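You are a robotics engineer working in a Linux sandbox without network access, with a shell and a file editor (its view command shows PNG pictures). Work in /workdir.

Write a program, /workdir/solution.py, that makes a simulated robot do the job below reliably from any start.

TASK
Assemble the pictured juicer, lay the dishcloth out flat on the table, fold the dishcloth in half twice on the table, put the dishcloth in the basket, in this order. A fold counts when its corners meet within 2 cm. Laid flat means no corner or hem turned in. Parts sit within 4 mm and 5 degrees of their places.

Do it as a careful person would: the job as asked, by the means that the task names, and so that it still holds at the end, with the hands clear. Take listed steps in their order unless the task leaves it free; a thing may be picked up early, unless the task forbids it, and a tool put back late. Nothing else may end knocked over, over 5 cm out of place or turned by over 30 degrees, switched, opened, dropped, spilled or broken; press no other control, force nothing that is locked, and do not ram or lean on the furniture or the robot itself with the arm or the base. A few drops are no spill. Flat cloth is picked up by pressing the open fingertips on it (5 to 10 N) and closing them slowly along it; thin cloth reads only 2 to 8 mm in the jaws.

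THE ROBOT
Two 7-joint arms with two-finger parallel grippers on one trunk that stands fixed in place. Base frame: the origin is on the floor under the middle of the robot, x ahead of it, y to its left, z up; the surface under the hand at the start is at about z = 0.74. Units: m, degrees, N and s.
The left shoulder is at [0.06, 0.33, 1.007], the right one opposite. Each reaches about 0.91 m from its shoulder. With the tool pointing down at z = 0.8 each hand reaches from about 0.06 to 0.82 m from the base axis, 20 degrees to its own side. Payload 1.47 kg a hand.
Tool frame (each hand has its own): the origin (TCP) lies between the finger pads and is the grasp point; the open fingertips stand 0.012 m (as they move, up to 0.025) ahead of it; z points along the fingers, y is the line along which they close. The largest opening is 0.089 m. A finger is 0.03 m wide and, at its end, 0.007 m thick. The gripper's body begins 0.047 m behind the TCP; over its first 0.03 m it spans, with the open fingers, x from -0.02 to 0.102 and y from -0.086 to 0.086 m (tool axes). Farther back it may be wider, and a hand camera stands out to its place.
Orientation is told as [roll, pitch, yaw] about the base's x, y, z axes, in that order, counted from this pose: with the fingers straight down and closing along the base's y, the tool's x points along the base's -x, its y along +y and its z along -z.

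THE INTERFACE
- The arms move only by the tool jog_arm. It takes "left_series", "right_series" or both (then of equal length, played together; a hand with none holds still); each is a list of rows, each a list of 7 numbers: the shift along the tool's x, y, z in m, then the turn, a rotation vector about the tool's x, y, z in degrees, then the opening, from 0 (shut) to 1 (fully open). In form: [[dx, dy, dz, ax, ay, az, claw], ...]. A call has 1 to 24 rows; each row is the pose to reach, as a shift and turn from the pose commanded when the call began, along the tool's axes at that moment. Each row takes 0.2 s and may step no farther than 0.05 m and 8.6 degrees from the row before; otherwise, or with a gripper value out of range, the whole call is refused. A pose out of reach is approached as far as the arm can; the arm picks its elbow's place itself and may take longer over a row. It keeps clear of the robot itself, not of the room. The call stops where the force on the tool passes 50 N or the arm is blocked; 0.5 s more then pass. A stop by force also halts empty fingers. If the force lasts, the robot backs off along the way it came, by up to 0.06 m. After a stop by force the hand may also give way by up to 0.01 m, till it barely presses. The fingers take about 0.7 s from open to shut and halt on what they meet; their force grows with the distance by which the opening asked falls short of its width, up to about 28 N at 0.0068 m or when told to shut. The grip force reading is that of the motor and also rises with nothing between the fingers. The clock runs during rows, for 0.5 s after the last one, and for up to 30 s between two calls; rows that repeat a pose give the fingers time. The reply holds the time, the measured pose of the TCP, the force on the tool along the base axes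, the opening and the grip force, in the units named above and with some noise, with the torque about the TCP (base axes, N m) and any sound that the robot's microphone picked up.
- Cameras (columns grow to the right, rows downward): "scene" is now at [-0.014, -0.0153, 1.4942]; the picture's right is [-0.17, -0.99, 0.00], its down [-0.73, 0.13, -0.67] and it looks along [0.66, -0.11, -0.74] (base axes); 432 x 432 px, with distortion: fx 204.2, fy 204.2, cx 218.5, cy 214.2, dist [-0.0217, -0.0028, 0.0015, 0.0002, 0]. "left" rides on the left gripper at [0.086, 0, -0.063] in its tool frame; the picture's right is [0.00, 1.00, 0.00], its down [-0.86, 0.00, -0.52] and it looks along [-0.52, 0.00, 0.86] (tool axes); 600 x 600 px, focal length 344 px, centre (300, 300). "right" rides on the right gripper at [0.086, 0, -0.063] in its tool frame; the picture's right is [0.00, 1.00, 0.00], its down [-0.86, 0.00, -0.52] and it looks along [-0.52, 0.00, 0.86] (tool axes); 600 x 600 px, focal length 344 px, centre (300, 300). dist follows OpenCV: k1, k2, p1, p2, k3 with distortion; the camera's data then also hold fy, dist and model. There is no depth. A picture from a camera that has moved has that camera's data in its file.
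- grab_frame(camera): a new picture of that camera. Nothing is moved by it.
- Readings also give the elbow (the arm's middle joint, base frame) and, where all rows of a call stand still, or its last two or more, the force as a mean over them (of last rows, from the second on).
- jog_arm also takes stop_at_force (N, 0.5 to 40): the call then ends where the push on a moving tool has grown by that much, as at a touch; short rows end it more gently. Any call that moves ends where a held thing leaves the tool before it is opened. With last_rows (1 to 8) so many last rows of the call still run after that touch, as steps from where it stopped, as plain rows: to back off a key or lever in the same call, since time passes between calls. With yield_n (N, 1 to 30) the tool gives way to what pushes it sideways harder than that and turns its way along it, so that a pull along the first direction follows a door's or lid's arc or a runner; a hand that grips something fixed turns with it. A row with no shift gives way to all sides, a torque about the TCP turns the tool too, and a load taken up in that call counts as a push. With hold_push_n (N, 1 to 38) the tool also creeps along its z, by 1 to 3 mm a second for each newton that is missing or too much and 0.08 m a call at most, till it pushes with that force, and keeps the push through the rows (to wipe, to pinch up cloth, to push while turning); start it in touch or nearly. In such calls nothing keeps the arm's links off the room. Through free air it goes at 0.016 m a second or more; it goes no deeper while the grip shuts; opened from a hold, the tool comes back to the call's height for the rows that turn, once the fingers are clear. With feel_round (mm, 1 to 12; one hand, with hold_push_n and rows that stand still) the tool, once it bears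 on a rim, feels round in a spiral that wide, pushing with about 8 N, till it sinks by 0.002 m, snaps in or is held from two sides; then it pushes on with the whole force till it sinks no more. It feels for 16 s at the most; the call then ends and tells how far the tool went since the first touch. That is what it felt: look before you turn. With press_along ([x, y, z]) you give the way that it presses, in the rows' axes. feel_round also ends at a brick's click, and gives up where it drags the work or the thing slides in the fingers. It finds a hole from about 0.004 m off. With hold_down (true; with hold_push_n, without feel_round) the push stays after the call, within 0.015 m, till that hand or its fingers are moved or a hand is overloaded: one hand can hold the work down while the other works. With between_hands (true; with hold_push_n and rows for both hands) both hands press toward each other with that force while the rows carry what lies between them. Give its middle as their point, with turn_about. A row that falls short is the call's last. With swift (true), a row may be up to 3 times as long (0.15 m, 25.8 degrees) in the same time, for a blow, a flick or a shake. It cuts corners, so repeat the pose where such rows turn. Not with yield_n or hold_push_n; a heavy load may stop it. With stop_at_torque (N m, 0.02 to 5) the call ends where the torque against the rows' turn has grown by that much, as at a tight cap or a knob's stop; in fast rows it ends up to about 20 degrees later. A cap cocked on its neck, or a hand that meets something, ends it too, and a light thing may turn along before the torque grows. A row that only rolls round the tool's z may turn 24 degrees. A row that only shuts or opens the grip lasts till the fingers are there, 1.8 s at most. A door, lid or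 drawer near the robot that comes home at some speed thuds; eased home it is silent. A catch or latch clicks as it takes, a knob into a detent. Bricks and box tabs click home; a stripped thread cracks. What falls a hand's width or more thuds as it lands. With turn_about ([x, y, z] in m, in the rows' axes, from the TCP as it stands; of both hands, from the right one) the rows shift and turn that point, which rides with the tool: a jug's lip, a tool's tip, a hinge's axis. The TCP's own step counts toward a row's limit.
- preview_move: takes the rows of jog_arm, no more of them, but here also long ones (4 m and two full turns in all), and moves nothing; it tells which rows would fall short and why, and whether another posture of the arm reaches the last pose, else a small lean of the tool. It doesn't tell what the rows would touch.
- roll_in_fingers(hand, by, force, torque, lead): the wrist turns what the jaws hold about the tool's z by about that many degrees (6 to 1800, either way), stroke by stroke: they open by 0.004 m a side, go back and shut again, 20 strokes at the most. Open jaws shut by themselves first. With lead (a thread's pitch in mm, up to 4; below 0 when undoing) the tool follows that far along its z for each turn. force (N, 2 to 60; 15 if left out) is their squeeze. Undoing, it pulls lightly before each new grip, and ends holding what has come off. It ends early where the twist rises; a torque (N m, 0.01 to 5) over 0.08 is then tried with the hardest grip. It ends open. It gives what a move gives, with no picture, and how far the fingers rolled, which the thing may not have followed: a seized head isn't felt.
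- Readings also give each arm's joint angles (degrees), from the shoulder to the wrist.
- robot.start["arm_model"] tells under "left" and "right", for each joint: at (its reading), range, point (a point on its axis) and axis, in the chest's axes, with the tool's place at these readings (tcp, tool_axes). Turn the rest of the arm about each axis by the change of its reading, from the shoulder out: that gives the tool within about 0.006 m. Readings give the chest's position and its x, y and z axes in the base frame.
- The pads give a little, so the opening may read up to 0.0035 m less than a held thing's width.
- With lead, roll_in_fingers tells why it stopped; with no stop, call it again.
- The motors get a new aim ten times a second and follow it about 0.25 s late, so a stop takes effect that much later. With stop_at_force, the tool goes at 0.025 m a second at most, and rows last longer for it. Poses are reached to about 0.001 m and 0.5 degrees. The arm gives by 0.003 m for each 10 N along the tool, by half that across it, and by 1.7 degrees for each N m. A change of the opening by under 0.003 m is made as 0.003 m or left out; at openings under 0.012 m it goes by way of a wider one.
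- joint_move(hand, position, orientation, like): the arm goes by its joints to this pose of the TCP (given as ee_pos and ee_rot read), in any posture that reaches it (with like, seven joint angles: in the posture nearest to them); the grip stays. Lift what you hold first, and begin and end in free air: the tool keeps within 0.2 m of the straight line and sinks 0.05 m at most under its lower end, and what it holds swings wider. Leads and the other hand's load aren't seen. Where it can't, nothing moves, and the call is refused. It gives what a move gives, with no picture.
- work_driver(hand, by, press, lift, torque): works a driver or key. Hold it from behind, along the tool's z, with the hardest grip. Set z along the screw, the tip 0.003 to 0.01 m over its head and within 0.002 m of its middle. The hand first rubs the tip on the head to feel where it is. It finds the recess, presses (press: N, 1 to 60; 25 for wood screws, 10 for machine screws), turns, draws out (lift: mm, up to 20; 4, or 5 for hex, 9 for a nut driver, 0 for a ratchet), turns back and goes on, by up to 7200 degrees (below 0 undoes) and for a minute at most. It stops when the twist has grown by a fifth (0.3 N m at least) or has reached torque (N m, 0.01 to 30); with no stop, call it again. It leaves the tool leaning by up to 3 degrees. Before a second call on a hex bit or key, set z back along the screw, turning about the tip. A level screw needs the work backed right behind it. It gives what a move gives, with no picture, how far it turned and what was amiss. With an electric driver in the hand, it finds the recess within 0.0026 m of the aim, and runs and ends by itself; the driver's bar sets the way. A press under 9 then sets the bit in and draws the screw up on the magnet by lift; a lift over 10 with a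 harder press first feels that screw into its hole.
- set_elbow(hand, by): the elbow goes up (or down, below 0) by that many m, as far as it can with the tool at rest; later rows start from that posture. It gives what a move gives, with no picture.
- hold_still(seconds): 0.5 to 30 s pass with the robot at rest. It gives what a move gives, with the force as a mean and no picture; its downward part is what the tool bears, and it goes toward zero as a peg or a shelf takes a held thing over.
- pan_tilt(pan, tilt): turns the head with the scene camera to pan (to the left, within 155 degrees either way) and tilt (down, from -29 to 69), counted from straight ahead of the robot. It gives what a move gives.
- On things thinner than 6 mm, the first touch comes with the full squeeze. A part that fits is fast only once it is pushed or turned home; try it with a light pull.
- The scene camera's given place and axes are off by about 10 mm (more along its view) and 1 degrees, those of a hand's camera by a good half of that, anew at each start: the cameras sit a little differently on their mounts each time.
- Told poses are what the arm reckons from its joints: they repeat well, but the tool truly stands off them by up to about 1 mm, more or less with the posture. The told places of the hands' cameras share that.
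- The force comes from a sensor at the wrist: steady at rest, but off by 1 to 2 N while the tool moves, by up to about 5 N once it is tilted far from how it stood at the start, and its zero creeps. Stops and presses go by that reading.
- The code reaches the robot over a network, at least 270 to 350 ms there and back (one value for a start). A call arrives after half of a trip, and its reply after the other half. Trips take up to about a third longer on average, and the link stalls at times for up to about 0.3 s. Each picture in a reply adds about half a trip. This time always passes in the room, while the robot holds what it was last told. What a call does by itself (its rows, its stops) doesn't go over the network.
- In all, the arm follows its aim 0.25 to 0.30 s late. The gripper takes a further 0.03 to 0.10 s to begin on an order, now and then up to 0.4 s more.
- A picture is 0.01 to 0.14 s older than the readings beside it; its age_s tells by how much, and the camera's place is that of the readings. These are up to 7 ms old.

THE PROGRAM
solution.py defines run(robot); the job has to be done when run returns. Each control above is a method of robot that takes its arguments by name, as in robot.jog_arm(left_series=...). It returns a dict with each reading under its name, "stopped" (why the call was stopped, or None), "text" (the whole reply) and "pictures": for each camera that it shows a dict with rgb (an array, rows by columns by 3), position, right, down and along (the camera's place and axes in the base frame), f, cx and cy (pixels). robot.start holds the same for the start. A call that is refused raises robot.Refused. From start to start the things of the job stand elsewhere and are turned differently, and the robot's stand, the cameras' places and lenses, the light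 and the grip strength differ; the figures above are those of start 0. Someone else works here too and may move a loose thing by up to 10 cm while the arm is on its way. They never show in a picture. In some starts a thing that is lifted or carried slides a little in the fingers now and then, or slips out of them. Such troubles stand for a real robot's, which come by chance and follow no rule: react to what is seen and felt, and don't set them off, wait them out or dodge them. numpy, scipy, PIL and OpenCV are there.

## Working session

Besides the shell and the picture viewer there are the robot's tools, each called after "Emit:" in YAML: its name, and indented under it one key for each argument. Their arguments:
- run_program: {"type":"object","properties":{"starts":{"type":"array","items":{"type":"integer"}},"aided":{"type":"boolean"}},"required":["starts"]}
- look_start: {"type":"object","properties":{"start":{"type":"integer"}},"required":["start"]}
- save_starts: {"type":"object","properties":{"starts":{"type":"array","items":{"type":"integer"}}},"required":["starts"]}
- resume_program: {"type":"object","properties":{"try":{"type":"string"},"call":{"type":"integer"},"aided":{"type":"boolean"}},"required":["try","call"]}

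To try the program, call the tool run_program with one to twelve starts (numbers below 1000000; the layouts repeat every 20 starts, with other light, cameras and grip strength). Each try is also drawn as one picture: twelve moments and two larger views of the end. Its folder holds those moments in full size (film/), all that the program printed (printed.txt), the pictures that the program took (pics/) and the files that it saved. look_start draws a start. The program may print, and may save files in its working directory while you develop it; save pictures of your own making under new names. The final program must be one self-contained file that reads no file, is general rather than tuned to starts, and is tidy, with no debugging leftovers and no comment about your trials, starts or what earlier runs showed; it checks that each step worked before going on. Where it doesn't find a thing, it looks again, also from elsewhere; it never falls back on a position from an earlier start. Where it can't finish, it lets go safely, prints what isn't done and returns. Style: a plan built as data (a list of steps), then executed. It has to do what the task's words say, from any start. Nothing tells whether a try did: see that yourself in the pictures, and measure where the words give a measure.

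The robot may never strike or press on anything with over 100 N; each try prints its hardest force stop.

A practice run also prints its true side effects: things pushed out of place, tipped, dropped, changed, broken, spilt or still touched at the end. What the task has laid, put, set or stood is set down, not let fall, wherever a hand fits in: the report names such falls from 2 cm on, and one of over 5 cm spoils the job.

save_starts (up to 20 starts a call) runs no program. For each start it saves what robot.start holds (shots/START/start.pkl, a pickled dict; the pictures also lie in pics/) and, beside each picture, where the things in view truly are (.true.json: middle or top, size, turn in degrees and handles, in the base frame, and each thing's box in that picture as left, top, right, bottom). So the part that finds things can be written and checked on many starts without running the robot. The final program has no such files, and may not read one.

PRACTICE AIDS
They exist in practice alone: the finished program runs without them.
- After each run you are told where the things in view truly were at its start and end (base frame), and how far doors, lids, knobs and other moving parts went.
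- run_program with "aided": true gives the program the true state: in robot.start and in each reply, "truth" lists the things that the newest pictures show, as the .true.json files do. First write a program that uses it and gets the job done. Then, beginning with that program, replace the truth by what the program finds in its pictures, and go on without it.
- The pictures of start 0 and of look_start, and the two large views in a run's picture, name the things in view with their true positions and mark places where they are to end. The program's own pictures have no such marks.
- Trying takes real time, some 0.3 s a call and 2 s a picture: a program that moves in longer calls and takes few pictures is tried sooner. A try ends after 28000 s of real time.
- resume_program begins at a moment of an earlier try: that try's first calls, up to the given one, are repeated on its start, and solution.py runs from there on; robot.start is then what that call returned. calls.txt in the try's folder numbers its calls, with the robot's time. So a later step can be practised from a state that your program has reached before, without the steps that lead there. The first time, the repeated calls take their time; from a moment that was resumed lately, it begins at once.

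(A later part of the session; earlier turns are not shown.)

```bash
cd /workdir && cat src/a_base.py; cat dev/x24.py dev/x25.py
```

```text
"""Assemble the juicer, spread the dishcloth, fold it twice and lay it in the basket.

Lengths are in metres and angles in degrees, in the base frame.  A tool pose is the
vector [x, y, z, lean_x, lean_y, yaw]: the fingers point down, turned by yaw, and then
lean toward the level direction (lean_x, lean_y) by that vector's length.
"""
import itertools
import math
from contextlib import suppress
from dataclasses import dataclass, replace
from functools import cached_property, partial
from typing import Callable

import cv2
import numpy as np
from scipy.ndimage import gaussian_filter1d
from scipy.optimize import least_squares, minimize
from scipy.spatial.transform import Rotation

TABLE = 0.74
HIGH = 1.12
CLEAR = TABLE + 0.27
FULL_OPENING = 0.0888
FINGER_WIDTH = 0.03
HANDS = ("left", "right")
UP = np.array([0.0, 0.0, 1.0])
FINGERS_DOWN = np.diag([-1.0, 1.0, -1.0])
CAMERA_PLACE = np.array([0.086, 0.0, -0.063])
CAMERA_PITCH = 31.1
CAMERA_AXES = np.array([[0, -0.856, -0.517], [1, 0, 0], [0, -0.517, 0.856]])
WRIST_REACH = (0.16, 0.637)
EXTRA_LEANS = sorted(range(-45, 64, 3), key=abs)


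class Trouble(Exception):
    """A step has not worked."""


# ---------------------------------------------------------------- geometry

def length(vector):
    return float(np.linalg.norm(vector))


def unit(vector):
    return np.asarray(vector, float) / (length(vector) + 1e-12)


def toward(angle):
    return np.array([math.cos(math.radians(angle)), math.sin(math.radians(angle))])


def bearing(vector):
    return math.degrees(math.atan2(vector[1], vector[0]))


def across(vector):
    """A level vector turned to the left by a right angle."""
    return np.array([-vector[1], vector[0]])


def wrap(angle, span=360.0):
    return (angle + span / 2) % span - span / 2


def turn(vector):
    return Rotation.from_rotvec(np.radians(vector)).as_matrix()


def pose(xy, z, yaw, lean=(0.0, 0.0)):
    return np.array([xy[0], xy[1], z, lean[0], lean[1], yaw], float)


def shifted(start, xy=(0.0, 0.0), z=0.0):
    return start + pose(xy, z, 0.0)


def at_height(start, z):
    return shifted(start, z=z - start[2])


def axes_of(tool):
    """The tool's x, y and z as columns."""
    return turn([tool[4], -tool[3], 0.0]) @ turn(UP * tool[5]) @ FINGERS_DOWN


def pose_of(position, axes):
    lean = unit(axes[:2, 2]) * math.degrees(math.acos(np.clip(-axes[2, 2], -1, 1)))
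    upright = turn([-lean[1], lean[0], 0.0]) @ axes
    return pose(position, position[2], bearing(-upright[:, 0]), lean)


def tip_ahead(opening):
    """How far the fingertips stand ahead of the tool's origin."""
    return float(np.interp(opening, [0, 0.036, 0.058, 0.075, FULL_OPENING],
                           [0.0257, 0.025, 0.0215, 0.017, 0.012]))


def finger_points(opening):
    """Points on the outside of each finger, in the tool's axes."""
    return np.array([[(x * FINGER_WIDTH / 2, side * (opening / 2 + thick), tip_ahead(opening) - back)
                      for x in (-1, 0, 1)
                      for back, thick in ((0, 0), (0, 0.007), (0.02, 0.012), (0.04, 0.024), (0.059, 0.042),
                                          (0.059, 0))] for side in (-1, 1)])


def tips_at(xy, z, yaw, lean=(0.0, 0.0), opening=0.0):
    """The tool pose that puts the middle between the fingertips at this place."""
    tool = pose(xy, z, yaw, lean)
    tool[:3] -= tip_ahead(opening) * axes_of(tool)[:, 2]
    return tool


def viewpoint(target, distance, yaw, slant=0.0):
    """The tool pose whose camera looks at a point, this far slanted from the vertical."""
    tool = pose(target, target[2], yaw, toward(yaw) * (slant - CAMERA_PITCH))
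    tool[:3] -= axes_of(tool) @ (CAMERA_PLACE + distance * CAMERA_AXES[:, 2])
    return tool


# ---------------------------------------------------------------- pictures

def ramp(value, low, high):
    return np.clip((value - low) / (high - low), 0, 1)


class View:
    """A picture, with its camera's place corrected by the fitted mount."""

    def __init__(self, picture, mount=np.zeros(6), cast=(0.0, 0.0), opening=FULL_OPENING):
        told = np.column_stack([picture["right"], picture["down"], picture["along"]])
        self.place = picture["position"] + told @ mount[:3]
        self.axes = told @ turn(mount[3:])
        self.focal = np.array([picture["f"], picture.get("fy", picture["f"])])
        self.centre = np.array([picture["cx"], picture["cy"]]) - 0.5
        self.rgb = np.ascontiguousarray(picture["rgb"])
        self.cast = cast
        self.fingers = picture["position"] + (finger_points(opening) - CAMERA_PLACE) @ CAMERA_AXES @ told.T
        if picture.get("dist") is not None:
            lens = np.diag([*self.focal, 1.0])
            lens[:2, 2] = self.centre
            self.rgb = cv2.undistort(self.rgb, lens, np.array(picture["dist"], float))

    def pixels(self, points):
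        seen = (points - self.place) @ self.axes
        return seen[..., :2] / np.maximum(seen[..., 2:], 1e-3) * self.focal + self.centre

    def rays(self, pixels):
        flat = (np.asarray(pixels, float) - self.centre) / self.focal
        return np.concatenate([flat, np.ones_like(flat[..., :1])], -1) @ self.axes.T

    def sample(self, image, points):
        """The values of an image of this view where the points appear, zero outside."""
        pixels = self.pixels(points).astype(np.float32)
        values = cv2.remap(image, pixels.reshape(-1, *pixels.shape[-2:]), None, cv2.INTER_LINEAR)
        return values.reshape(pixels.shape[:-1] + image.shape[2:])

    @cached_property
    def light(self):
        return np.log(cv2.GaussianBlur(self.rgb.astype(np.float32), (0, 0), 0.8) + 6)

    @cached_property
    def edges(self):
        return edge_field(self.light, 0.04)

    @cached_property
    def unhidden(self):
        """One where the room shows, zero on the fingers and the gripper's body."""
        hidden = np.zeros(self.rgb.shape[:2], np.float32)
        hidden[-50:] = 1
        for finger in self.pixels(self.fingers).astype(np.int32):
            cv2.fillConvexPoly(hidden, cv2.convexHull(finger), 1)
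        return 1 - cv2.dilate(hidden, np.ones((25, 25)))

    @cached_property
    def tint(self):
        """Red over green and green over blue, as logarithms, without the colour cast."""
        red, green, blue = cv2.split(self.light)
        return red - green - self.cast[0], green - blue - self.cast[1]

    @cached_property
    def colours(self):
        """For each colour, how surely each pixel has it."""
        warm, gold = self.tint
        lit = ramp(self.light.max(2), 3.3, 3.7)
        ranges = {
            "green": ramp(warm, 0.05, -0.08) * ramp(gold, 0.2, 0.35),
            "yellow": ramp(warm, 0.0, 0.08) * ramp(gold - 1.43 * warm, 0.25, 0.5),
            "orange": ramp(warm, 0.5, 0.62) * ramp(gold - 0.5 * warm, -0.1, 0.05),
            "red": ramp(warm - gold, 0.1, 0.34),
            "wicker": ramp(gold - warm, 0.2, 0.36) * ramp(warm, 0.12, 0.22),
            "pale": ramp(np.hypot(warm - 0.08, gold - 0.14), 0.3, 0.2),
            "wood": ramp(np.hypot(warm - 0.4, gold - 0.57), 0.3, 0.2),
        }
        return {name: (share * lit).astype(np.float32) for name, share in ranges.items()}


def edge_field(light, faint):
    """Cosine and sine of twice the edges' normal angle, weighted by their distinctness."""
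    gx = cv2.Sobel(light, cv2.CV_32F, 1, 0, scale=0.125)
    gy = cv2.Sobel(light, cv2.CV_32F, 0, 1, scale=0.125)
    xx, yy, xy = (gx * gx).sum(2), (gy * gy).sum(2), (gx * gy).sum(2)
    size = np.sqrt(xx + yy) + 1e-6
    return np.dstack([xx - yy, 2 * xy]) / (size * (size + faint))[..., None]


def colour_cast(pictures):
    """How far the camera shifts the tint of the wooden top."""
    tints = np.concatenate([np.dstack(View(picture).tint)[:360:4, ::4].reshape(-1, 2) for picture in pictures])
    wood = tints[(tints[:, 0] > 0.18) & (tints[:, 0] < 0.6) & (tints[:, 1] > 0.32)]
    return tuple(float(shift) for shift in np.median(wood, 0) - (0.42, 0.6))


def fit_mount(pictures):
    """The shift and turn of a hand's camera that make the rays of common features meet."""
    views = [View(picture) for picture in pictures]
    sift, features = cv2.SIFT_create(nfeatures=1500, contrastThreshold=0.02), []
    for view in views:
        grey = cv2.cvtColor(view.rgb, cv2.COLOR_RGB2GRAY)
        lit = cv2.erode((cv2.blur(grey, (5, 5)) > 30).astype(np.uint8), np.ones((9, 9), np.uint8))
        keys, marks = sift.detectAndCompute(grey, lit)
        if len(keys) > 10:
            rays = view.rays(np.array([key.pt for key in keys]) - 0.25) @ view.axes
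            features.append((view, rays, np.sqrt(marks / marks.sum(1, keepdims=True))))
    pairs = [((a[0].place, b[0].place), (a[0].axes, b[0].axes), (a[1][m.queryIdx], b[1][m.trainIdx]))
             for a, b in itertools.combinations(features, 2)
             for m, second in cv2.BFMatcher().knnMatch(a[2], b[2], k=2)
             if m.distance < 0.8 * second.distance]
    if len(pairs) < 60:
        raise Trouble("the camera shows too little to be calibrated")
    places, axes, rays = (np.array(column) for column in zip(*pairs))

    def meet(mount):
        origin = places + axes @ mount[:3]
        way = np.einsum("npab,npb->npa", axes @ turn(mount[3:]), rays)
        base, normal = origin[:, 1] - origin[:, 0], np.cross(way[:, 0], way[:, 1])
        size = np.linalg.norm(normal, axis=1) + 1e-9
        depth = (np.cross(base, way[:, 1]) * normal).sum(1) / size ** 2
        return (base * normal).sum(1) / size, origin[:, 0, 2] + depth * way[:, 0, 2], size

    mount, spread = np.zeros(6), np.array([0.005] * 3 + [0.6] * 3)
    for gate in (0.025, 0.008, 0.003, 0.0015):
        miss, height, size = meet(mount)
        good = (abs(miss) < gate) & (height > TABLE - 0.04) & (height < TABLE + 0.3) & (size > 0.05)
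        mount = least_squares(lambda m: np.r_[meet(m)[0][good], 0.0005 * m / spread], mount,
                              loss="soft_l1", f_scale=gate / 4, x_scale=spread).x
    return mount


class Map:
    """A level grid of points; rows run along x and columns along y."""

    def __init__(self, centre, half, step):
        self.step = step
        self.origin = np.asarray(centre[:2], float) - half
        counts = np.ceil(2 * np.broadcast_to(half, 2) / step).astype(int) + 1
        self.xy = self.origin + step * np.moveaxis(np.indices(counts), 0, -1)

    def of(self, view, image, z):
        return view.sample(image, np.dstack([self.xy, np.full(self.xy.shape[:2], z)]))

    def peak(self, image):
        return self.xy[np.unravel_index(np.argmax(image), image.shape)]


# ---------------------------------------------------------------- the robot

class Arm:
    """The kinematics of one arm."""

    def __init__(self, start, hand):
        model = start["arm_model"][hand]
        chest, origin = np.array(start["chest axes"]).T, np.array(start["chest position"])
        self.sign = 1 if hand == "left" else -1
        self.angles = np.array(model["at"], float)
        self.low, self.high = np.array(model["range"], float).T
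        self.points = np.array(model["point"]) @ chest.T + origin
        self.hinges = np.array([unit(chest @ axis) for axis in model["axis"]])
        self.tcp = chest @ model["tcp"] + origin
        self.axes = Rotation.from_matrix(chest @ np.array(model["tool_axes"]).T).as_matrix()
        wrist = (self.tcp - self.points[5]) @ self.axes
        self.wrist_back, self.wrist_aside = wrist[2], length(wrist[:2])

    def heading(self, xy):
        return bearing(np.asarray(xy[:2]) - self.points[0, :2])

    def roll(self, tool):
        """How far the wrist is rolled from the middle of its range."""
        return wrap(tool[5] - self.heading(tool) - 180)

    def strain(self, tool):
        """By how much the wrist would be too far from the shoulder, or too near to it."""
        hand = (tool[:3] - self.points[0]) @ axes_of(tool)
        span = math.hypot(hand[2] - self.wrist_back, length(hand[:2]) - self.wrist_aside)
        return max(span - WRIST_REACH[1], WRIST_REACH[0] - span, 0.0)

    def leaning(self, xy, z, yaw, lean=(0.0, 0.0), opening=0.0):
        """The pose with the fingertips at a place, leaning as much more as the reach needs."""
        outward = toward(self.heading(xy))
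        tools = [tips_at(xy, z, yaw, lean + extra * outward, opening) for extra in EXTRA_LEANS]
        return min(tools, key=self.strain)

    def nearest(self, tool):
        """The pose itself, or the nearest one in line with the shoulder that does not strain the arm."""
        inward = -0.01 * toward(self.heading(tool))
        return min((shifted(tool, count * inward) for count in sorted(range(-10, 20), key=abs)), key=self.strain)

    def arc(self, start, end):
        """Poses that lead round the shoulder from one pose to another."""
        shoulder, ends = self.points[0, :2], []
        for tool in (start, end):
            ends.append([length(tool[:2] - shoulder), self.heading(tool), *tool[2:5], self.roll(tool)])
        count = 1 + int(abs(ends[1][1] - ends[0][1]) / 25)
        return [pose(shoulder + radius * toward(heading), z, heading + 180 + roll, lean)
                for radius, heading, z, *lean, roll in np.linspace(*ends, count + 1)[1:]]

    def solve(self, tool, margin=2.0, elbow_out=0.0):
        """Joint angles for a pose with the elbow up and this far outward, or None if out of reach."""
        angles = np.array([-self.sign * self.heading(tool), 10, 0, 110, 0, 60,
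                           np.clip(self.sign * self.roll(tool), -165, 165)], float)
        angles += elbow_out * np.array([-300, 200, 350, 0, -200, 0, 0])
        wanted, outward = axes_of(tool), np.r_[toward(self.heading(tool) + 90 * self.sign), 0]
        for count in range(70):
            axes, shift, points, hinges = np.eye(3), np.zeros(3), [], []
            for point, hinge, step in zip(self.points, self.hinges,
                                          turn(self.hinges * (angles - self.angles)[:, None])):
                points.append(axes @ point + shift)
                hinges.append(axes @ hinge)
                axes = axes @ step
                shift = points[-1] - axes @ point
            tcp = axes @ self.tcp + shift
            twist = Rotation.from_matrix(wanted @ (axes @ self.axes).T).as_rotvec()
            miss = np.r_[tool[:3] - tcp, 0.3 * twist]
            if count > 12 and length(miss) < 5e-4:
                return angles
            jacobian = np.vstack([np.cross(hinges, tcp - np.array(points)).T, 0.3 * np.array(hinges).T])
            inverse = jacobian.T @ np.linalg.inv(jacobian @ jacobian.T + 4e-4 * np.eye(6))
            change = np.degrees(inverse @ miss)
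            if count < 40:
                wish = -angles * [0, 0, 0.3, 0, 0.1, 0, 0]
                if elbow_out:
                    sway = np.cross(hinges[:3], points[3] - np.array(points[:3])) @ outward
                    wish = np.r_[1500 * sway * (elbow_out - outward @ (points[3] - points[0])), np.zeros(4)]
                change += (np.eye(7) - inverse @ jacobian) @ wish
            change *= min(1, 17 / (abs(change).max() + 1e-9))
            angles = np.clip(angles + change, self.low + margin, self.high - margin)
        return None


class Body:
    """The robot, moved by poses in the base frame."""

    def __init__(self, robot):
        self.robot, self.reading = robot, robot.start
        self.arms = {hand: Arm(robot.start, hand) for hand in HANDS}
        self.opening = {hand: self.width(hand) for hand in HANDS}
        self.aim = {hand: self.tool(hand) for hand in HANDS}
        self.cameras = {}

    def tool(self, hand):
        """The measured pose, with its yaw counted along the wrist's range."""
        arm = self.arms[hand]
        axes = Rotation.from_euler("xyz", self.reading[hand + "_ee_rot"], degrees=True).as_matrix()
        tool = pose_of(np.array(self.reading[hand + "_ee_pos"], float), axes @ FINGERS_DOWN)
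        rough = arm.heading(tool) + 180 + arm.sign * self.reading[hand + "_joint angles"][6]
        tool[5] = rough + wrap(tool[5] - rough)
        return tool

    def width(self, hand):
        return self.reading[hand + "_grip_width"]

    def force(self, hand):
        return np.array(self.reading.get(hand + "_mean force", self.reading[hand + "_wrist_force"]))

    def heard_click(self):
        return any(sound in str(self.reading.get("heard")) for sound in ("snap", "click"))

    def reaches(self, hand, *tools):
        arm = self.arms[hand]
        return all(abs(arm.roll(tool)) < 165 and arm.solve(tool, 4.0) is not None for tool in tools)

    def rows(self, ways, step):
        """Cut the ways into rows that the hands play together."""
        rows = {hand: [np.r_[self.aim[hand], self.opening[hand]]] for hand in ways}
        for goals in zip(*ways.values()):
            spans = {}
            for hand, goal in zip(ways, goals):
                arm, last = self.arms[hand], rows[hand][-1]
                span = np.r_[goal, last[6]][:7] - last
                span[5] = wrap(span[5])
                if abs(span[5]) > 20:
                    span[5] = arm.heading(goal) + 180 + arm.roll(goal) - last[5]
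                spans[hand] = span
            count = max(math.ceil(max(length(span[:3]) / step, (length(span[3:5]) + abs(span[5])) / 8.4, 1))
                        for span in spans.values())
            for hand, span in spans.items():
                rows[hand] += list(np.linspace(rows[hand][-1], rows[hand][-1] + span, count + 1)[1:])
        return {hand: series[1:] for hand, series in rows.items()}

    def follow(self, ways, step=0.04, wait=0, **options):
        """Lead the hands through equally many poses each; tell whether they were stopped.

        A seventh number in a pose is the opening to reach with it.
        """
        rows = {hand: series + series[-1:] * wait for hand, series in self.rows(ways, step).items()}
        for first in range(0, max(map(len, rows.values())), 24):
            series = {}
            for hand in ways:
                base, axes = self.aim[hand], axes_of(self.aim[hand])
                series[hand + "_series"] = [
                    [*((row[:3] - base[:3]) @ axes).tolist(),
                     *Rotation.from_matrix(axes.T @ axes_of(row)).as_rotvec(degrees=True).tolist(),
                     float(np.clip(row[6] / FULL_OPENING, 0, 1))] for row in rows[hand][first:first + 24]]
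            self.reading = self.robot.jog_arm(**series, **options)
            for hand in ways:
                self.note_end(hand, rows[hand][first:first + 24], options)
            if self.halted():
                break
        return self.halted()

    def halted(self):
        return bool(self.reading["stopped"]) or "out of reach" in self.reading["text"]

    def note_end(self, hand, rows, options=()):
        """Keep track of the commanded pose, which the next call's rows count from."""
        tool, end = self.tool(hand), rows[-1].copy()
        if self.halted():
            way = np.array([np.r_[self.aim[hand], self.opening[hand]], *rows])
            way = np.linspace(way[:-1], way[1:], 50, axis=1).reshape(-1, 7)[::-1]
            end = way[np.argmin(np.linalg.norm((way[:, :6] - tool) * [1, 1, 1, 0.001, 0.001, 0.001], axis=1))]
        unloaded = tool[:3] - 0.0003 * self.force(hand) * (length(self.force(hand)) > 3)
        if "feel_round" in options:
            end[:3] = unloaded
        elif "hold_push_n" in options:
            along = axes_of(self.aim[hand]) @ options.get("press_along", UP)
            end[:3] += along * (along @ (unloaded - end[:3]))
        if length(end[:3] - unloaded) > 0.004 or length(end[3:6] - tool[3:]) > 3:
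            end[:6] = np.r_[unloaded, tool[3:]]
        self.aim[hand], self.opening[hand] = end[:6], end[6]

    def move(self, hand, *goals, **options):
        return self.follow({hand: goals}, **options)

    def settle(self, hand, goal):
        """Go to a pose in free air and take up what is left of the miss."""
        self.move(hand, goal, wait=1)
        for _ in range(2):
            miss = self.tool(hand)[:3] - goal[:3]
            if length(miss) < 0.0009:
                break
            self.aim[hand][:3] += 0.7 * miss
            self.move(hand, goal, wait=1)

    def grip(self, hand, opening, rows=1):
        openings = np.linspace(self.opening[hand], opening, rows + 1)[1:]
        self.move(hand, *(np.r_[self.aim[hand], each] for each in openings), wait=2)

    def rise(self, hand, z=HIGH):
        """Take a hand straight up; if it sticks while still low, try farther out or nearer to the table's middle."""
        outward, onward = (0, 0.04 * self.arms[hand].sign), (math.copysign(0.04, 0.4 - self.aim[hand][0]), 0)
        for aside in ((0, 0), outward, onward, outward, onward):
            tool = shifted(self.aim[hand], aside)
            if tool[2] < z - 0.01:
                self.move(hand, tool, *(self.arms[hand].nearest(at_height(tool, each))
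                                        for each in (min(z, tool[2] + 0.05), z)))
            if self.aim[hand][2] > min(z, CLEAR) - 0.01:
                return
        raise Trouble(f"the {hand} hand cannot rise")

    def swing(self, hand, goal, elbow_out=0.0):
        """Go by the joints, high above the table, into the posture with the elbow up."""
        self.rise(hand, min(HIGH, goal[2]))
        angles = self.arms[hand].solve(goal, elbow_out=elbow_out)
        if angles is None:
            raise Trouble(f"the {hand} hand cannot reach a pose")
        told = Rotation.from_matrix(axes_of(goal) @ FINGERS_DOWN).as_euler("xyz", degrees=True)
        try:
            self.reading = self.robot.joint_move(hand=hand, position=goal[:3].tolist(),
                                                 orientation=told.tolist(), like=angles.tolist())
        except self.robot.Refused:
            self.move(hand, goal)
        else:
            self.aim[hand] = self.tool(hand)
            self.note_end(hand, [np.r_[goal[:5], self.aim[hand][5] + wrap(goal[5] - self.aim[hand][5]),
                                       self.opening[hand]]])

    def travel(self, hand, goal, level, opening=None):
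        """Take a hand to a pose by way of a height that clears what is in between."""
        arm = self.arms[hand]
        start, end = (arm.nearest(at_height(tool, max(level, tool[2]))) for tool in (self.aim[hand], goal))
        way = [start, start] if self.aim[hand][2] < level - 0.005 else []
        way += arm.arc(start, end)
        way[-1] = np.r_[end, self.opening[hand] if opening is None else opening]
        if self.move(hand, *way, goal):
            self.swing(hand, arm.nearest(at_height(goal, max(goal[2], level + 0.08))))
            if self.move(hand, np.r_[goal, way[-1][6]]):
                raise Trouble(f"the {hand} hand is held up on its way")

    def park(self, hand):
        """Take a hand up, away from the other one and out to its own side."""
        arm = self.arms[hand]
        self.rise(hand)
        if length(self.aim["left"][:3] - self.aim["right"][:3]) < 0.45:
            self.move(hand, arm.nearest(shifted(self.aim[hand], (0, 0.15 * arm.sign))))
        self.swing(hand, pose((0.3, 0.55 * arm.sign), HIGH, 180))

    def picture(self, camera):
        return self.robot.grab_frame(camera=camera)["pictures"][camera]

    def look(self, hand):
        return View(self.picture(hand), *self.cameras[hand], self.width(hand))

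    def survey(self, hand, viewpoints):
        """Pictures from several poses; the first survey also calibrates the camera."""
        pictures = []
        for tool in viewpoints:
            self.swing(hand, tool)
            if self.opening[hand] < FULL_OPENING - 0.004:
                self.grip(hand, FULL_OPENING)
            if self.width(hand) < FULL_OPENING / 2:
                raise Trouble(f"the {hand} hand's fingers do not open")
            pictures.append(self.picture(hand))
        if hand not in self.cameras:
            self.cameras[hand] = fit_mount(pictures), colour_cast(pictures)
        return [View(picture, *self.cameras[hand]) for picture in pictures]
def experiment(robot):
    b = Body(robot); J = fake_juicer(robot, b); C = Cloth(b, J); b.park('left')
    C.holds = lambda h: True; C.edge, C.end = 0.334, -0.656
    C.basket = Basket(np.array([0.742, -0.284]), -102)
    def st(w): log('ST', w, b.reading['right_joint angles'], b.reading['right_elbow'], b.tool('right')[:3])
    f = b.note_end; on = []
    def ne(*a):
        f(*a)
        if on: st('   ')
    b.note_end = ne
    cases = ((0.334, -0.552, 1.9), (0.334, -0.559, 3), (0.336, -0.552, 1.9), (0.338, -0.552, 2.5)) if robot.truth['juicer stand']['centre'][0] < 0.47 else ((0.332, -0.552, 1.9), (0.334, -0.552, 4), (0.334, -0.552, 0), (0.345, -0.552, 2))
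    for C.edge, y, a in cases:
        on.clear(); b.swing('right', pose((0.738, -0.366), 1.089, 180, (41, 0))); b.grip('right', FULL_OPENING); b.swing('right', pose((0.708, -0.205), 1.0787, 180, (46, 0))); on.append(1)
        head = np.array([C.edge - 0.027, y]); tail = head + 0.2 * toward(a)
        aside = 0.022; log('ST =====', C.edge, y, a)
        laying, way = C.basket_way(C.scoop(tail + (0, aside), head + (0, aside)), aside)
        start, rise = C.tips("right"), laying[0][2] - TABLE
        lifting = [pose(start[:2] + (back, 0), start[2] + up, start[5], start[3:5] * (1 - up / rise))
                   for back, up in laying_curve(rise, 0.13)[::-1]]
        b.follow({'right': [C.holding_pose('right', t) for t in [*lifting, laying[0]]]}, step=0.02)
MODEL = {'left': {'at': [-85.61, -29.75, 66.76, 115.58, 27.73, 78.57, 152.14], 'range': [[-175.0, 175.0], [-116.0, 118.0], [-175.0, 175.0], [-3.0, 181.0], [-175.0, 175.0], [-95.0, 178.0], [-175.0, 175.0]], 'point': [[0.06, 0.33, 0.0], [0.06, 0.33, 0.0], [0.0489, 0.185, 0.2544], [0.0984, 0.1993, 0.2647], [0.424, 0.3307, 0.264], [0.424, 0.3307, 0.264], [0.4912, 0.3662, 0.167]], 'axis': [[0.0, 0.0, -1.0], [-0.9971, 0.0765, 0.0], [0.038, 0.4948, -0.8682], [-0.3323, 0.8256, 0.456], [-0.8664, -0.4582, 0.1983], [-0.4675, 0.884, 0.0], [0.0001, 0.0001, 1.0]], 'slides': [False, False, False, False, False, False, False], 'tcp': [0.4912, 0.3662, 0.0172], 'tool_axes': [[-1.0, -0.0002, 0.0001], [-0.0002, 1.0, -0.0001], [-0.0001, -0.0001, -1.0]]}, 'right': {'at': [28.12, -1.66, 4.04, 112.04, 0.15, 69.63, -147.86], 'range': [[-175.0, 175.0], [-116.0, 118.0], [-175.0, 175.0], [-3.0, 181.0], [-175.0, 175.0], [-95.0, 178.0], [-175.0, 175.0]], 'point': [[0.06, -0.33, 0.0], [0.06, -0.33, 0.0], [0.0525, -0.334, 0.2929], [0.097, -0.3061, 0.2944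], [0.3917, -0.1209, 0.2477], [0.3917, -0.1209, 0.2477], [0.456, -0.0805, 0.1507]], 'axis': [[0.0, 0.0, 1.0], [-0.4713, 0.882, 0.0], [-0.0255, -0.0136, 0.9996], [-0.5323, 0.8466, -0.002], [0.7939, 0.4983, -0.3484], [-0.5315, 0.8471, 0.0004], [-0.0004, 0.0002, -1.0]], 'slides': [False, False, False, False, False, False, False], 'tcp': [0.4559, -0.0805, 0.0009], 'tool_axes': [[-1.0, 0.0007, 0.0004], [0.0007, 1.0, 0.0002], [-0.0004, 0.0002, -1.0]]}}
def experiment(robot):
    robot.start.setdefault('arm_model', MODEL)
    b = Body(robot); b.opening['right'] = 0; C = Cloth(b, None)
    def st(w): log('ST', w, b.reading['right_joint angles'], b.reading['right_elbow'], b.tool('right')[:3], b.width('right'))
    def go(way, step=0.02, **k): b.follow({'right': [C.holding_pose('right', t) for t in way]}, step=step, **k)
    b.move('right', pose((0.4562, -0.53), 0.9716, 92, (4, 0)), step=0.04); st('top')
    start = tips_of(np.array([0.3098, -0.5305, 0.7582, 44.97, 1.6, 92.0])); rise = 0.226
    def lift(drift=0, power=1, yaw=0, run=0.13):
        return [pose(start[:2] + (back, drift * up / rise), start[2] + up, start[5] + yaw * up / rise, start[3:5] * (1 - up / rise) ** power)
                for back, up in laying_curve(rise, run)[::-1]]
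    last = lift()
    for name, way, step, elbow in (('plain', lift(), .02, 0), ('drift', lift(0.05), .02, 0), ('early', lift(power=3), .02, 0), ('late', lift(power=0.5), .02, 0),
                                   ('slow', lift(), .008, 0), ('fast', lift()[::2] + lift()[-1:], .04, 0), ('elbow up', lift(), .02, 0.05), ('elbow down', lift(), .02, -0.05), ('plain', lift(), .02, 0)):
        go(last[::-1], 0.03, wait=3); st('   low'); last = way
        if elbow: b.reading = robot.set_elbow(hand='right', by=elbow); st('   elbow')
        go(way, step); st(name)
```

```bash
cd /workdir && ls -d */ | head -30; ls runs 2>/dev/null | tail -40; ls tries 2>/dev/null | tail -50
```

```text
dev/
pics/
runs/
shots/
src/
start0/
v/
064_start185
064_start186
064_start187
064_start188
064_start189
064_start190
064_start191
065_start181
065_start183
065_start192
065_start193
065_start194
065_start195
065_start196
065_start197
065_start198
065_start199
065_start200
065_start202
066_start183
066_start212
066_start213
066_start214
066_start215
066_start216
066_start217
066_start218
066_start219
066_start220
066_start221
066_start223
067_start216
067_start221
068_start221
068_start223
069_start181
070_start181
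071_start181
072_start181
072_start216
```

```bash
cd /workdir && ls runs/066_start221 runs/064_start181; tail -5 runs/066_start221/calls.txt | cut -c1-600; grep -n "held up" runs/066_start221/printed.txt; cat dev/hook.py | head -120
```

```text
runs/064_start181:
calls.txt
film
film.png
pics
printed.txt
solution.py

runs/066_start221:
calls.txt
film
film.png
pics
printed.txt
solution.py
1440 3441.8 s joint_move
1441 3443.4 s jog_arm
1442 3444.5 s joint_move
1443 3446.0 s jog_arm
1444 3447.1 s joint_move
1:could not put the dishcloth in the basket: a hand is held up with the dishcloth
2:could not put the dishcloth in the basket: a hand is held up with the dishcloth


# ---- practice-only logging ----
import pickle, time, traceback, sys
np.set_printoptions(precision=4, suppress=True, linewidth=200)
LOG = open("log.txt", "w", buffering=1)
NAMES={'stand':'juicer stand','cup':'juice cup','strainer':'pip strainer','sieve':'pulp sieve','lime cone':'lime cone','lemon cone':'lemon cone','dome':'dust dome','grip':'dome grip'}
def log(*a): print(' '.join(map(str,a)).replace('np.float64','').replace('array','').replace('Sighting',''), file=LOG)
class Spy:
    def __init__(s, robot):
        s._r = robot; s.start = robot.start; s.Refused = robot.Refused; s.n = 0; s.truth = {}; s.t = 0; s.hist=[]; s.t0=time.time(); s.note(robot.start)
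    def note(s, r):
        for t in r.get('truth') or []: s.truth[t['name']] = t
        if r.get('truth'): s.hist.append((s.n, r['truth'], {k:v for k,v in r.items() if k.endswith(('ee_pos','ee_rot','width','time_s'))}))
    def __getattr__(s, name):
        f = getattr(s._r, name)
        def call(**kw):
            keep_state(s.n)
            try: r = f(**kw)
            except s.Refused as e:
                s.n += 1; log(f'  #{s.n} {name} REFUSED', e); raise
            s.n += 1; s.note(r); s.t = r.get('time_s', s.t)
            if name == 'grab_frame': log(f'  #{s.n} pic', kw['camera']); return r
            hs = [h for h in HANDS if h + '_series' in kw or kw.get('hand') == h] or ['left']
            o = {k: v for k, v in kw.items() if k not in ('left_series', 'right_series', 'position', 'orientation', 'like', 'hand', 'press_along')}
            extra = [l.replace('out of reach, approached as far as the arm can', 'OOR') for l in r['text'].split('\n') if not l.startswith(('left_', 'right_', 'time_s', 'chest', 'head', 'truth')) and l.strip() and 'stops so far' not in l and 'all rows' not in l.lower() and 'joints allow' not in l]
            log(f'  #{s.n} {s.t} {name[:5]}', len(kw.get(hs[0] + '_series', [])), o or '', *[f"{h[0]} {r[h+'_ee_pos']} {r[h+'_ee_rot']} F{r.get(h+'_mean force', r[h+'_wrist_force'])} w{r[h+'_grip_width']}" for h in hs], 'STOP ' + r['stopped'].split('; the commanded')[0].replace('the force on the tool changed by as much as was asked','force') if r['stopped'] else '', ' | '.join(l for l in extra if not (r['stopped'] and l[:15] in r['stopped']))[:300], {k:v for k,v in r.items() if k not in s.start and k not in ('truth','stopped','text') and 'mean' not in k and 'allow' not in k and 'stopped' not in k and 'reach' not in k and k not in ('heard','stops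 so far')} or '')
            return r
        return call
    def foot(s, part):
        t = s.truth.get(NAMES[part.name])
        if not t: return None
        c = np.array([*t['centre'][:2], t['foot_top_z'][0]])
        if part.name == 'cup': c[:2] -= 0.018 * toward(t['yaw'])
        return c, t['tilt'], t['yaw']
real_run = run
def run(robot):
    global SPY
    SPY = Spy(robot)
    try: experiment(SPY)
    except Exception:
        log(traceback.format_exc()); print(traceback.format_exc().strip().split('\n')[-1][:200])
    finally:
        keep_state(SPY.n); pickle.dump(STATES, open('states.pkl', 'wb'))
        pickle.dump(SPY.hist, open('truth.pkl', 'wb'))
        if BODIES: pickle.dump(BODIES[0].cameras, open('cameras.pkl', 'wb'))
        log('wall', round(time.time() - SPY.t0), 'sim', SPY.t)
BODIES = []
_init = Body.__init__
def _init2(self, robot): _init(self, robot); BODIES.append(self)
Body.__init__ = _init2
def _cloth(s):
    t = s.truth.get('dishcloth')
    return t and ('CLOTH', t['own_corners'], t['lies_open'], t['top_z'])
def _outline(s, o):
    return ('OUT area %.4f whole %d askew %.0f' % (o.openness * CLOTH_SIZE.prod(), o.whole, o.askew), [(*np.round(c.place, 3).tolist(), round(float(c.quality), 2)) for c in o.corners], s.cloth())
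Spy.cloth, Spy.outline = _cloth, _outline
def fake_juicer(robot, b):
    J = Juicer(b); t = robot.truth['juicer stand']
    J.seen[STAND] = Sighting(np.r_[t['centre'][:2], TABLE]); J.level = lambda: 0.973
    return J
STANDS = [[0.383, -0.042], [0.458, 0.15], [0.43, 0.047], [0.431, 0.0], [0.409, 0.132], [0.329, 0.007], [0.442, -0.045], [0.309, -0.029], [0.386, 0.048], [0.295, 0.149], [0.317, 0.143], [0.308, -0.037], [0.337, -0.003], [0.338, 0.189], [0.407, -0.016], [0.445, 0.125], [0.491, 0.149], [0.384, 0.125], [0.344, 0.033], [0.413, 0.077]]
def layout_index(robot):
    return int(np.argmin(np.linalg.norm(np.array(STANDS) - robot.truth['juicer stand']['centre'][:2], axis=1)))
def real_juicer(robot, b):
    J = Juicer(b); J.search(); J.true_up(); J.level = lambda: 0.973
    return J
STATES = {}; LIVE = {}
def _track(cls):
    init = cls.__init__
    def init2(self, *a): init(self, *a); LIVE[cls.__name__] = self
    cls.__init__ = init2
for _c in (Body, Juicer, Cloth): _track(_c)
def _plain(v):
    if isinstance(v, dict): return ('dict', [(_plain(k), _plain(x)) for k, x in v.items()])
    if isinstance(v, (list, tuple)): return (type(v).__name__, [_plain(x) for x in v])
    if isinstance(v, Part): return ('part', v.name)
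    if isinstance(v, Fitting): return ('fitting', v.part.name)
    if isinstance(v, (Arm, Sighting, Outline, Corner, Basket, Pinch, Hem)): return ('obj', type(v).__name__, _plain(dict(v.__dict__)))
    return ('raw', v)
def _live(v):
    if v[0] == 'dict': return {_live(k): _live(x) for k, x in v[1]}
    if v[0] in ('list', 'tuple'): return {'list': list, 'tuple': tuple}[v[0]](map(_live, v[1]))
    if v[0] == 'fitting': return next(f for f in FITTINGS if f.part.name == v[1])
    if v[0] == 'part': return next(p for p in PARTS if p.name == v[1])
    if v[0] == 'obj': o = object.__new__(globals()[v[1]]); o.__dict__.update(_live(v[2])); return o
    return v[1]
def keep_state(n):
    with suppress(Exception): STATES[n] = pickle.dumps({k: _plain({a: x for a, x in o.__dict__.items() if not callable(x) and a not in ('robot', 'body', 'juicer', 'views', 'level', 'reading')}) for k, o in LIVE.items()})
def restored(robot):
    import base64, zlib
    n, blob = pickle.loads(zlib.decompress(base64.b64decode(STATE))); st = pickle.loads(blob); robot.n = n
    b, J, C = (object.__new__(c) for c in (Body, Juicer, Cloth))
    for o in (b, J, C): o.__dict__.update(_live(st[type(o).__name__])); LIVE[type(o).__name__] = o
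    b.robot, b.reading, J.body, J.views, C.body, C.juicer = robot, robot.start, b, [], b, J
    if len(J.stack) < 8: J.level = lambda: 0.973
    BODIES.append(b)
    return b, J, C
SNAP = []
def _snap(s):
    for cam in SNAP: s.grab_frame(camera=cam)
Spy.snap = _snap
def true_corners(): return np.array(SPY.truth['dishcloth']['own_corners'])
def try_pinch(b, C, hand, spot, inward, yaw, inner, opening, lean, force, steps=12):
    yaw = yaw + wrap(bearing(across(inward)) - yaw, 180)
    tool = tips_at(spot + (inner - opening / 2) * inward, TABLE + 0.0006, yaw, lean * inward, opening)
    b.move(hand, np.r_[shifted(tool, z=0.04), opening], shifted(tool, z=0.012), step=0.02, wait=1)
    shares = np.r_[np.zeros(7), np.linspace(0, 1, steps)]
    C.rub(hand, b.aim[hand], np.outer(shares, opening / 2 * inward), opening * (1 - shares), force)
    lifted = shifted(tool, opening / 2 * inward, 0.012)
    for _ in range(2):
        if not b.move(hand, np.r_[lifted, 0], wait=1): break
    C.pinches[hand] = Pinch(tips_at(spot + (inner - PINCH_OPENING / 2) * inward, TABLE, yaw, (0, 0), PINCH_OPENING), inward, spot)
    return lifted
```

```bash
cd /workdir && for r in 069_start181 070_start181 071_start181 072_start181; do echo == $r; grep -E "ST|Refused|refused" runs/$r/printed.txt | cut -c1-220 | head -40; done
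```

```text
== 069_start181
== 070_start181
== 071_start181
== 072_start181
```

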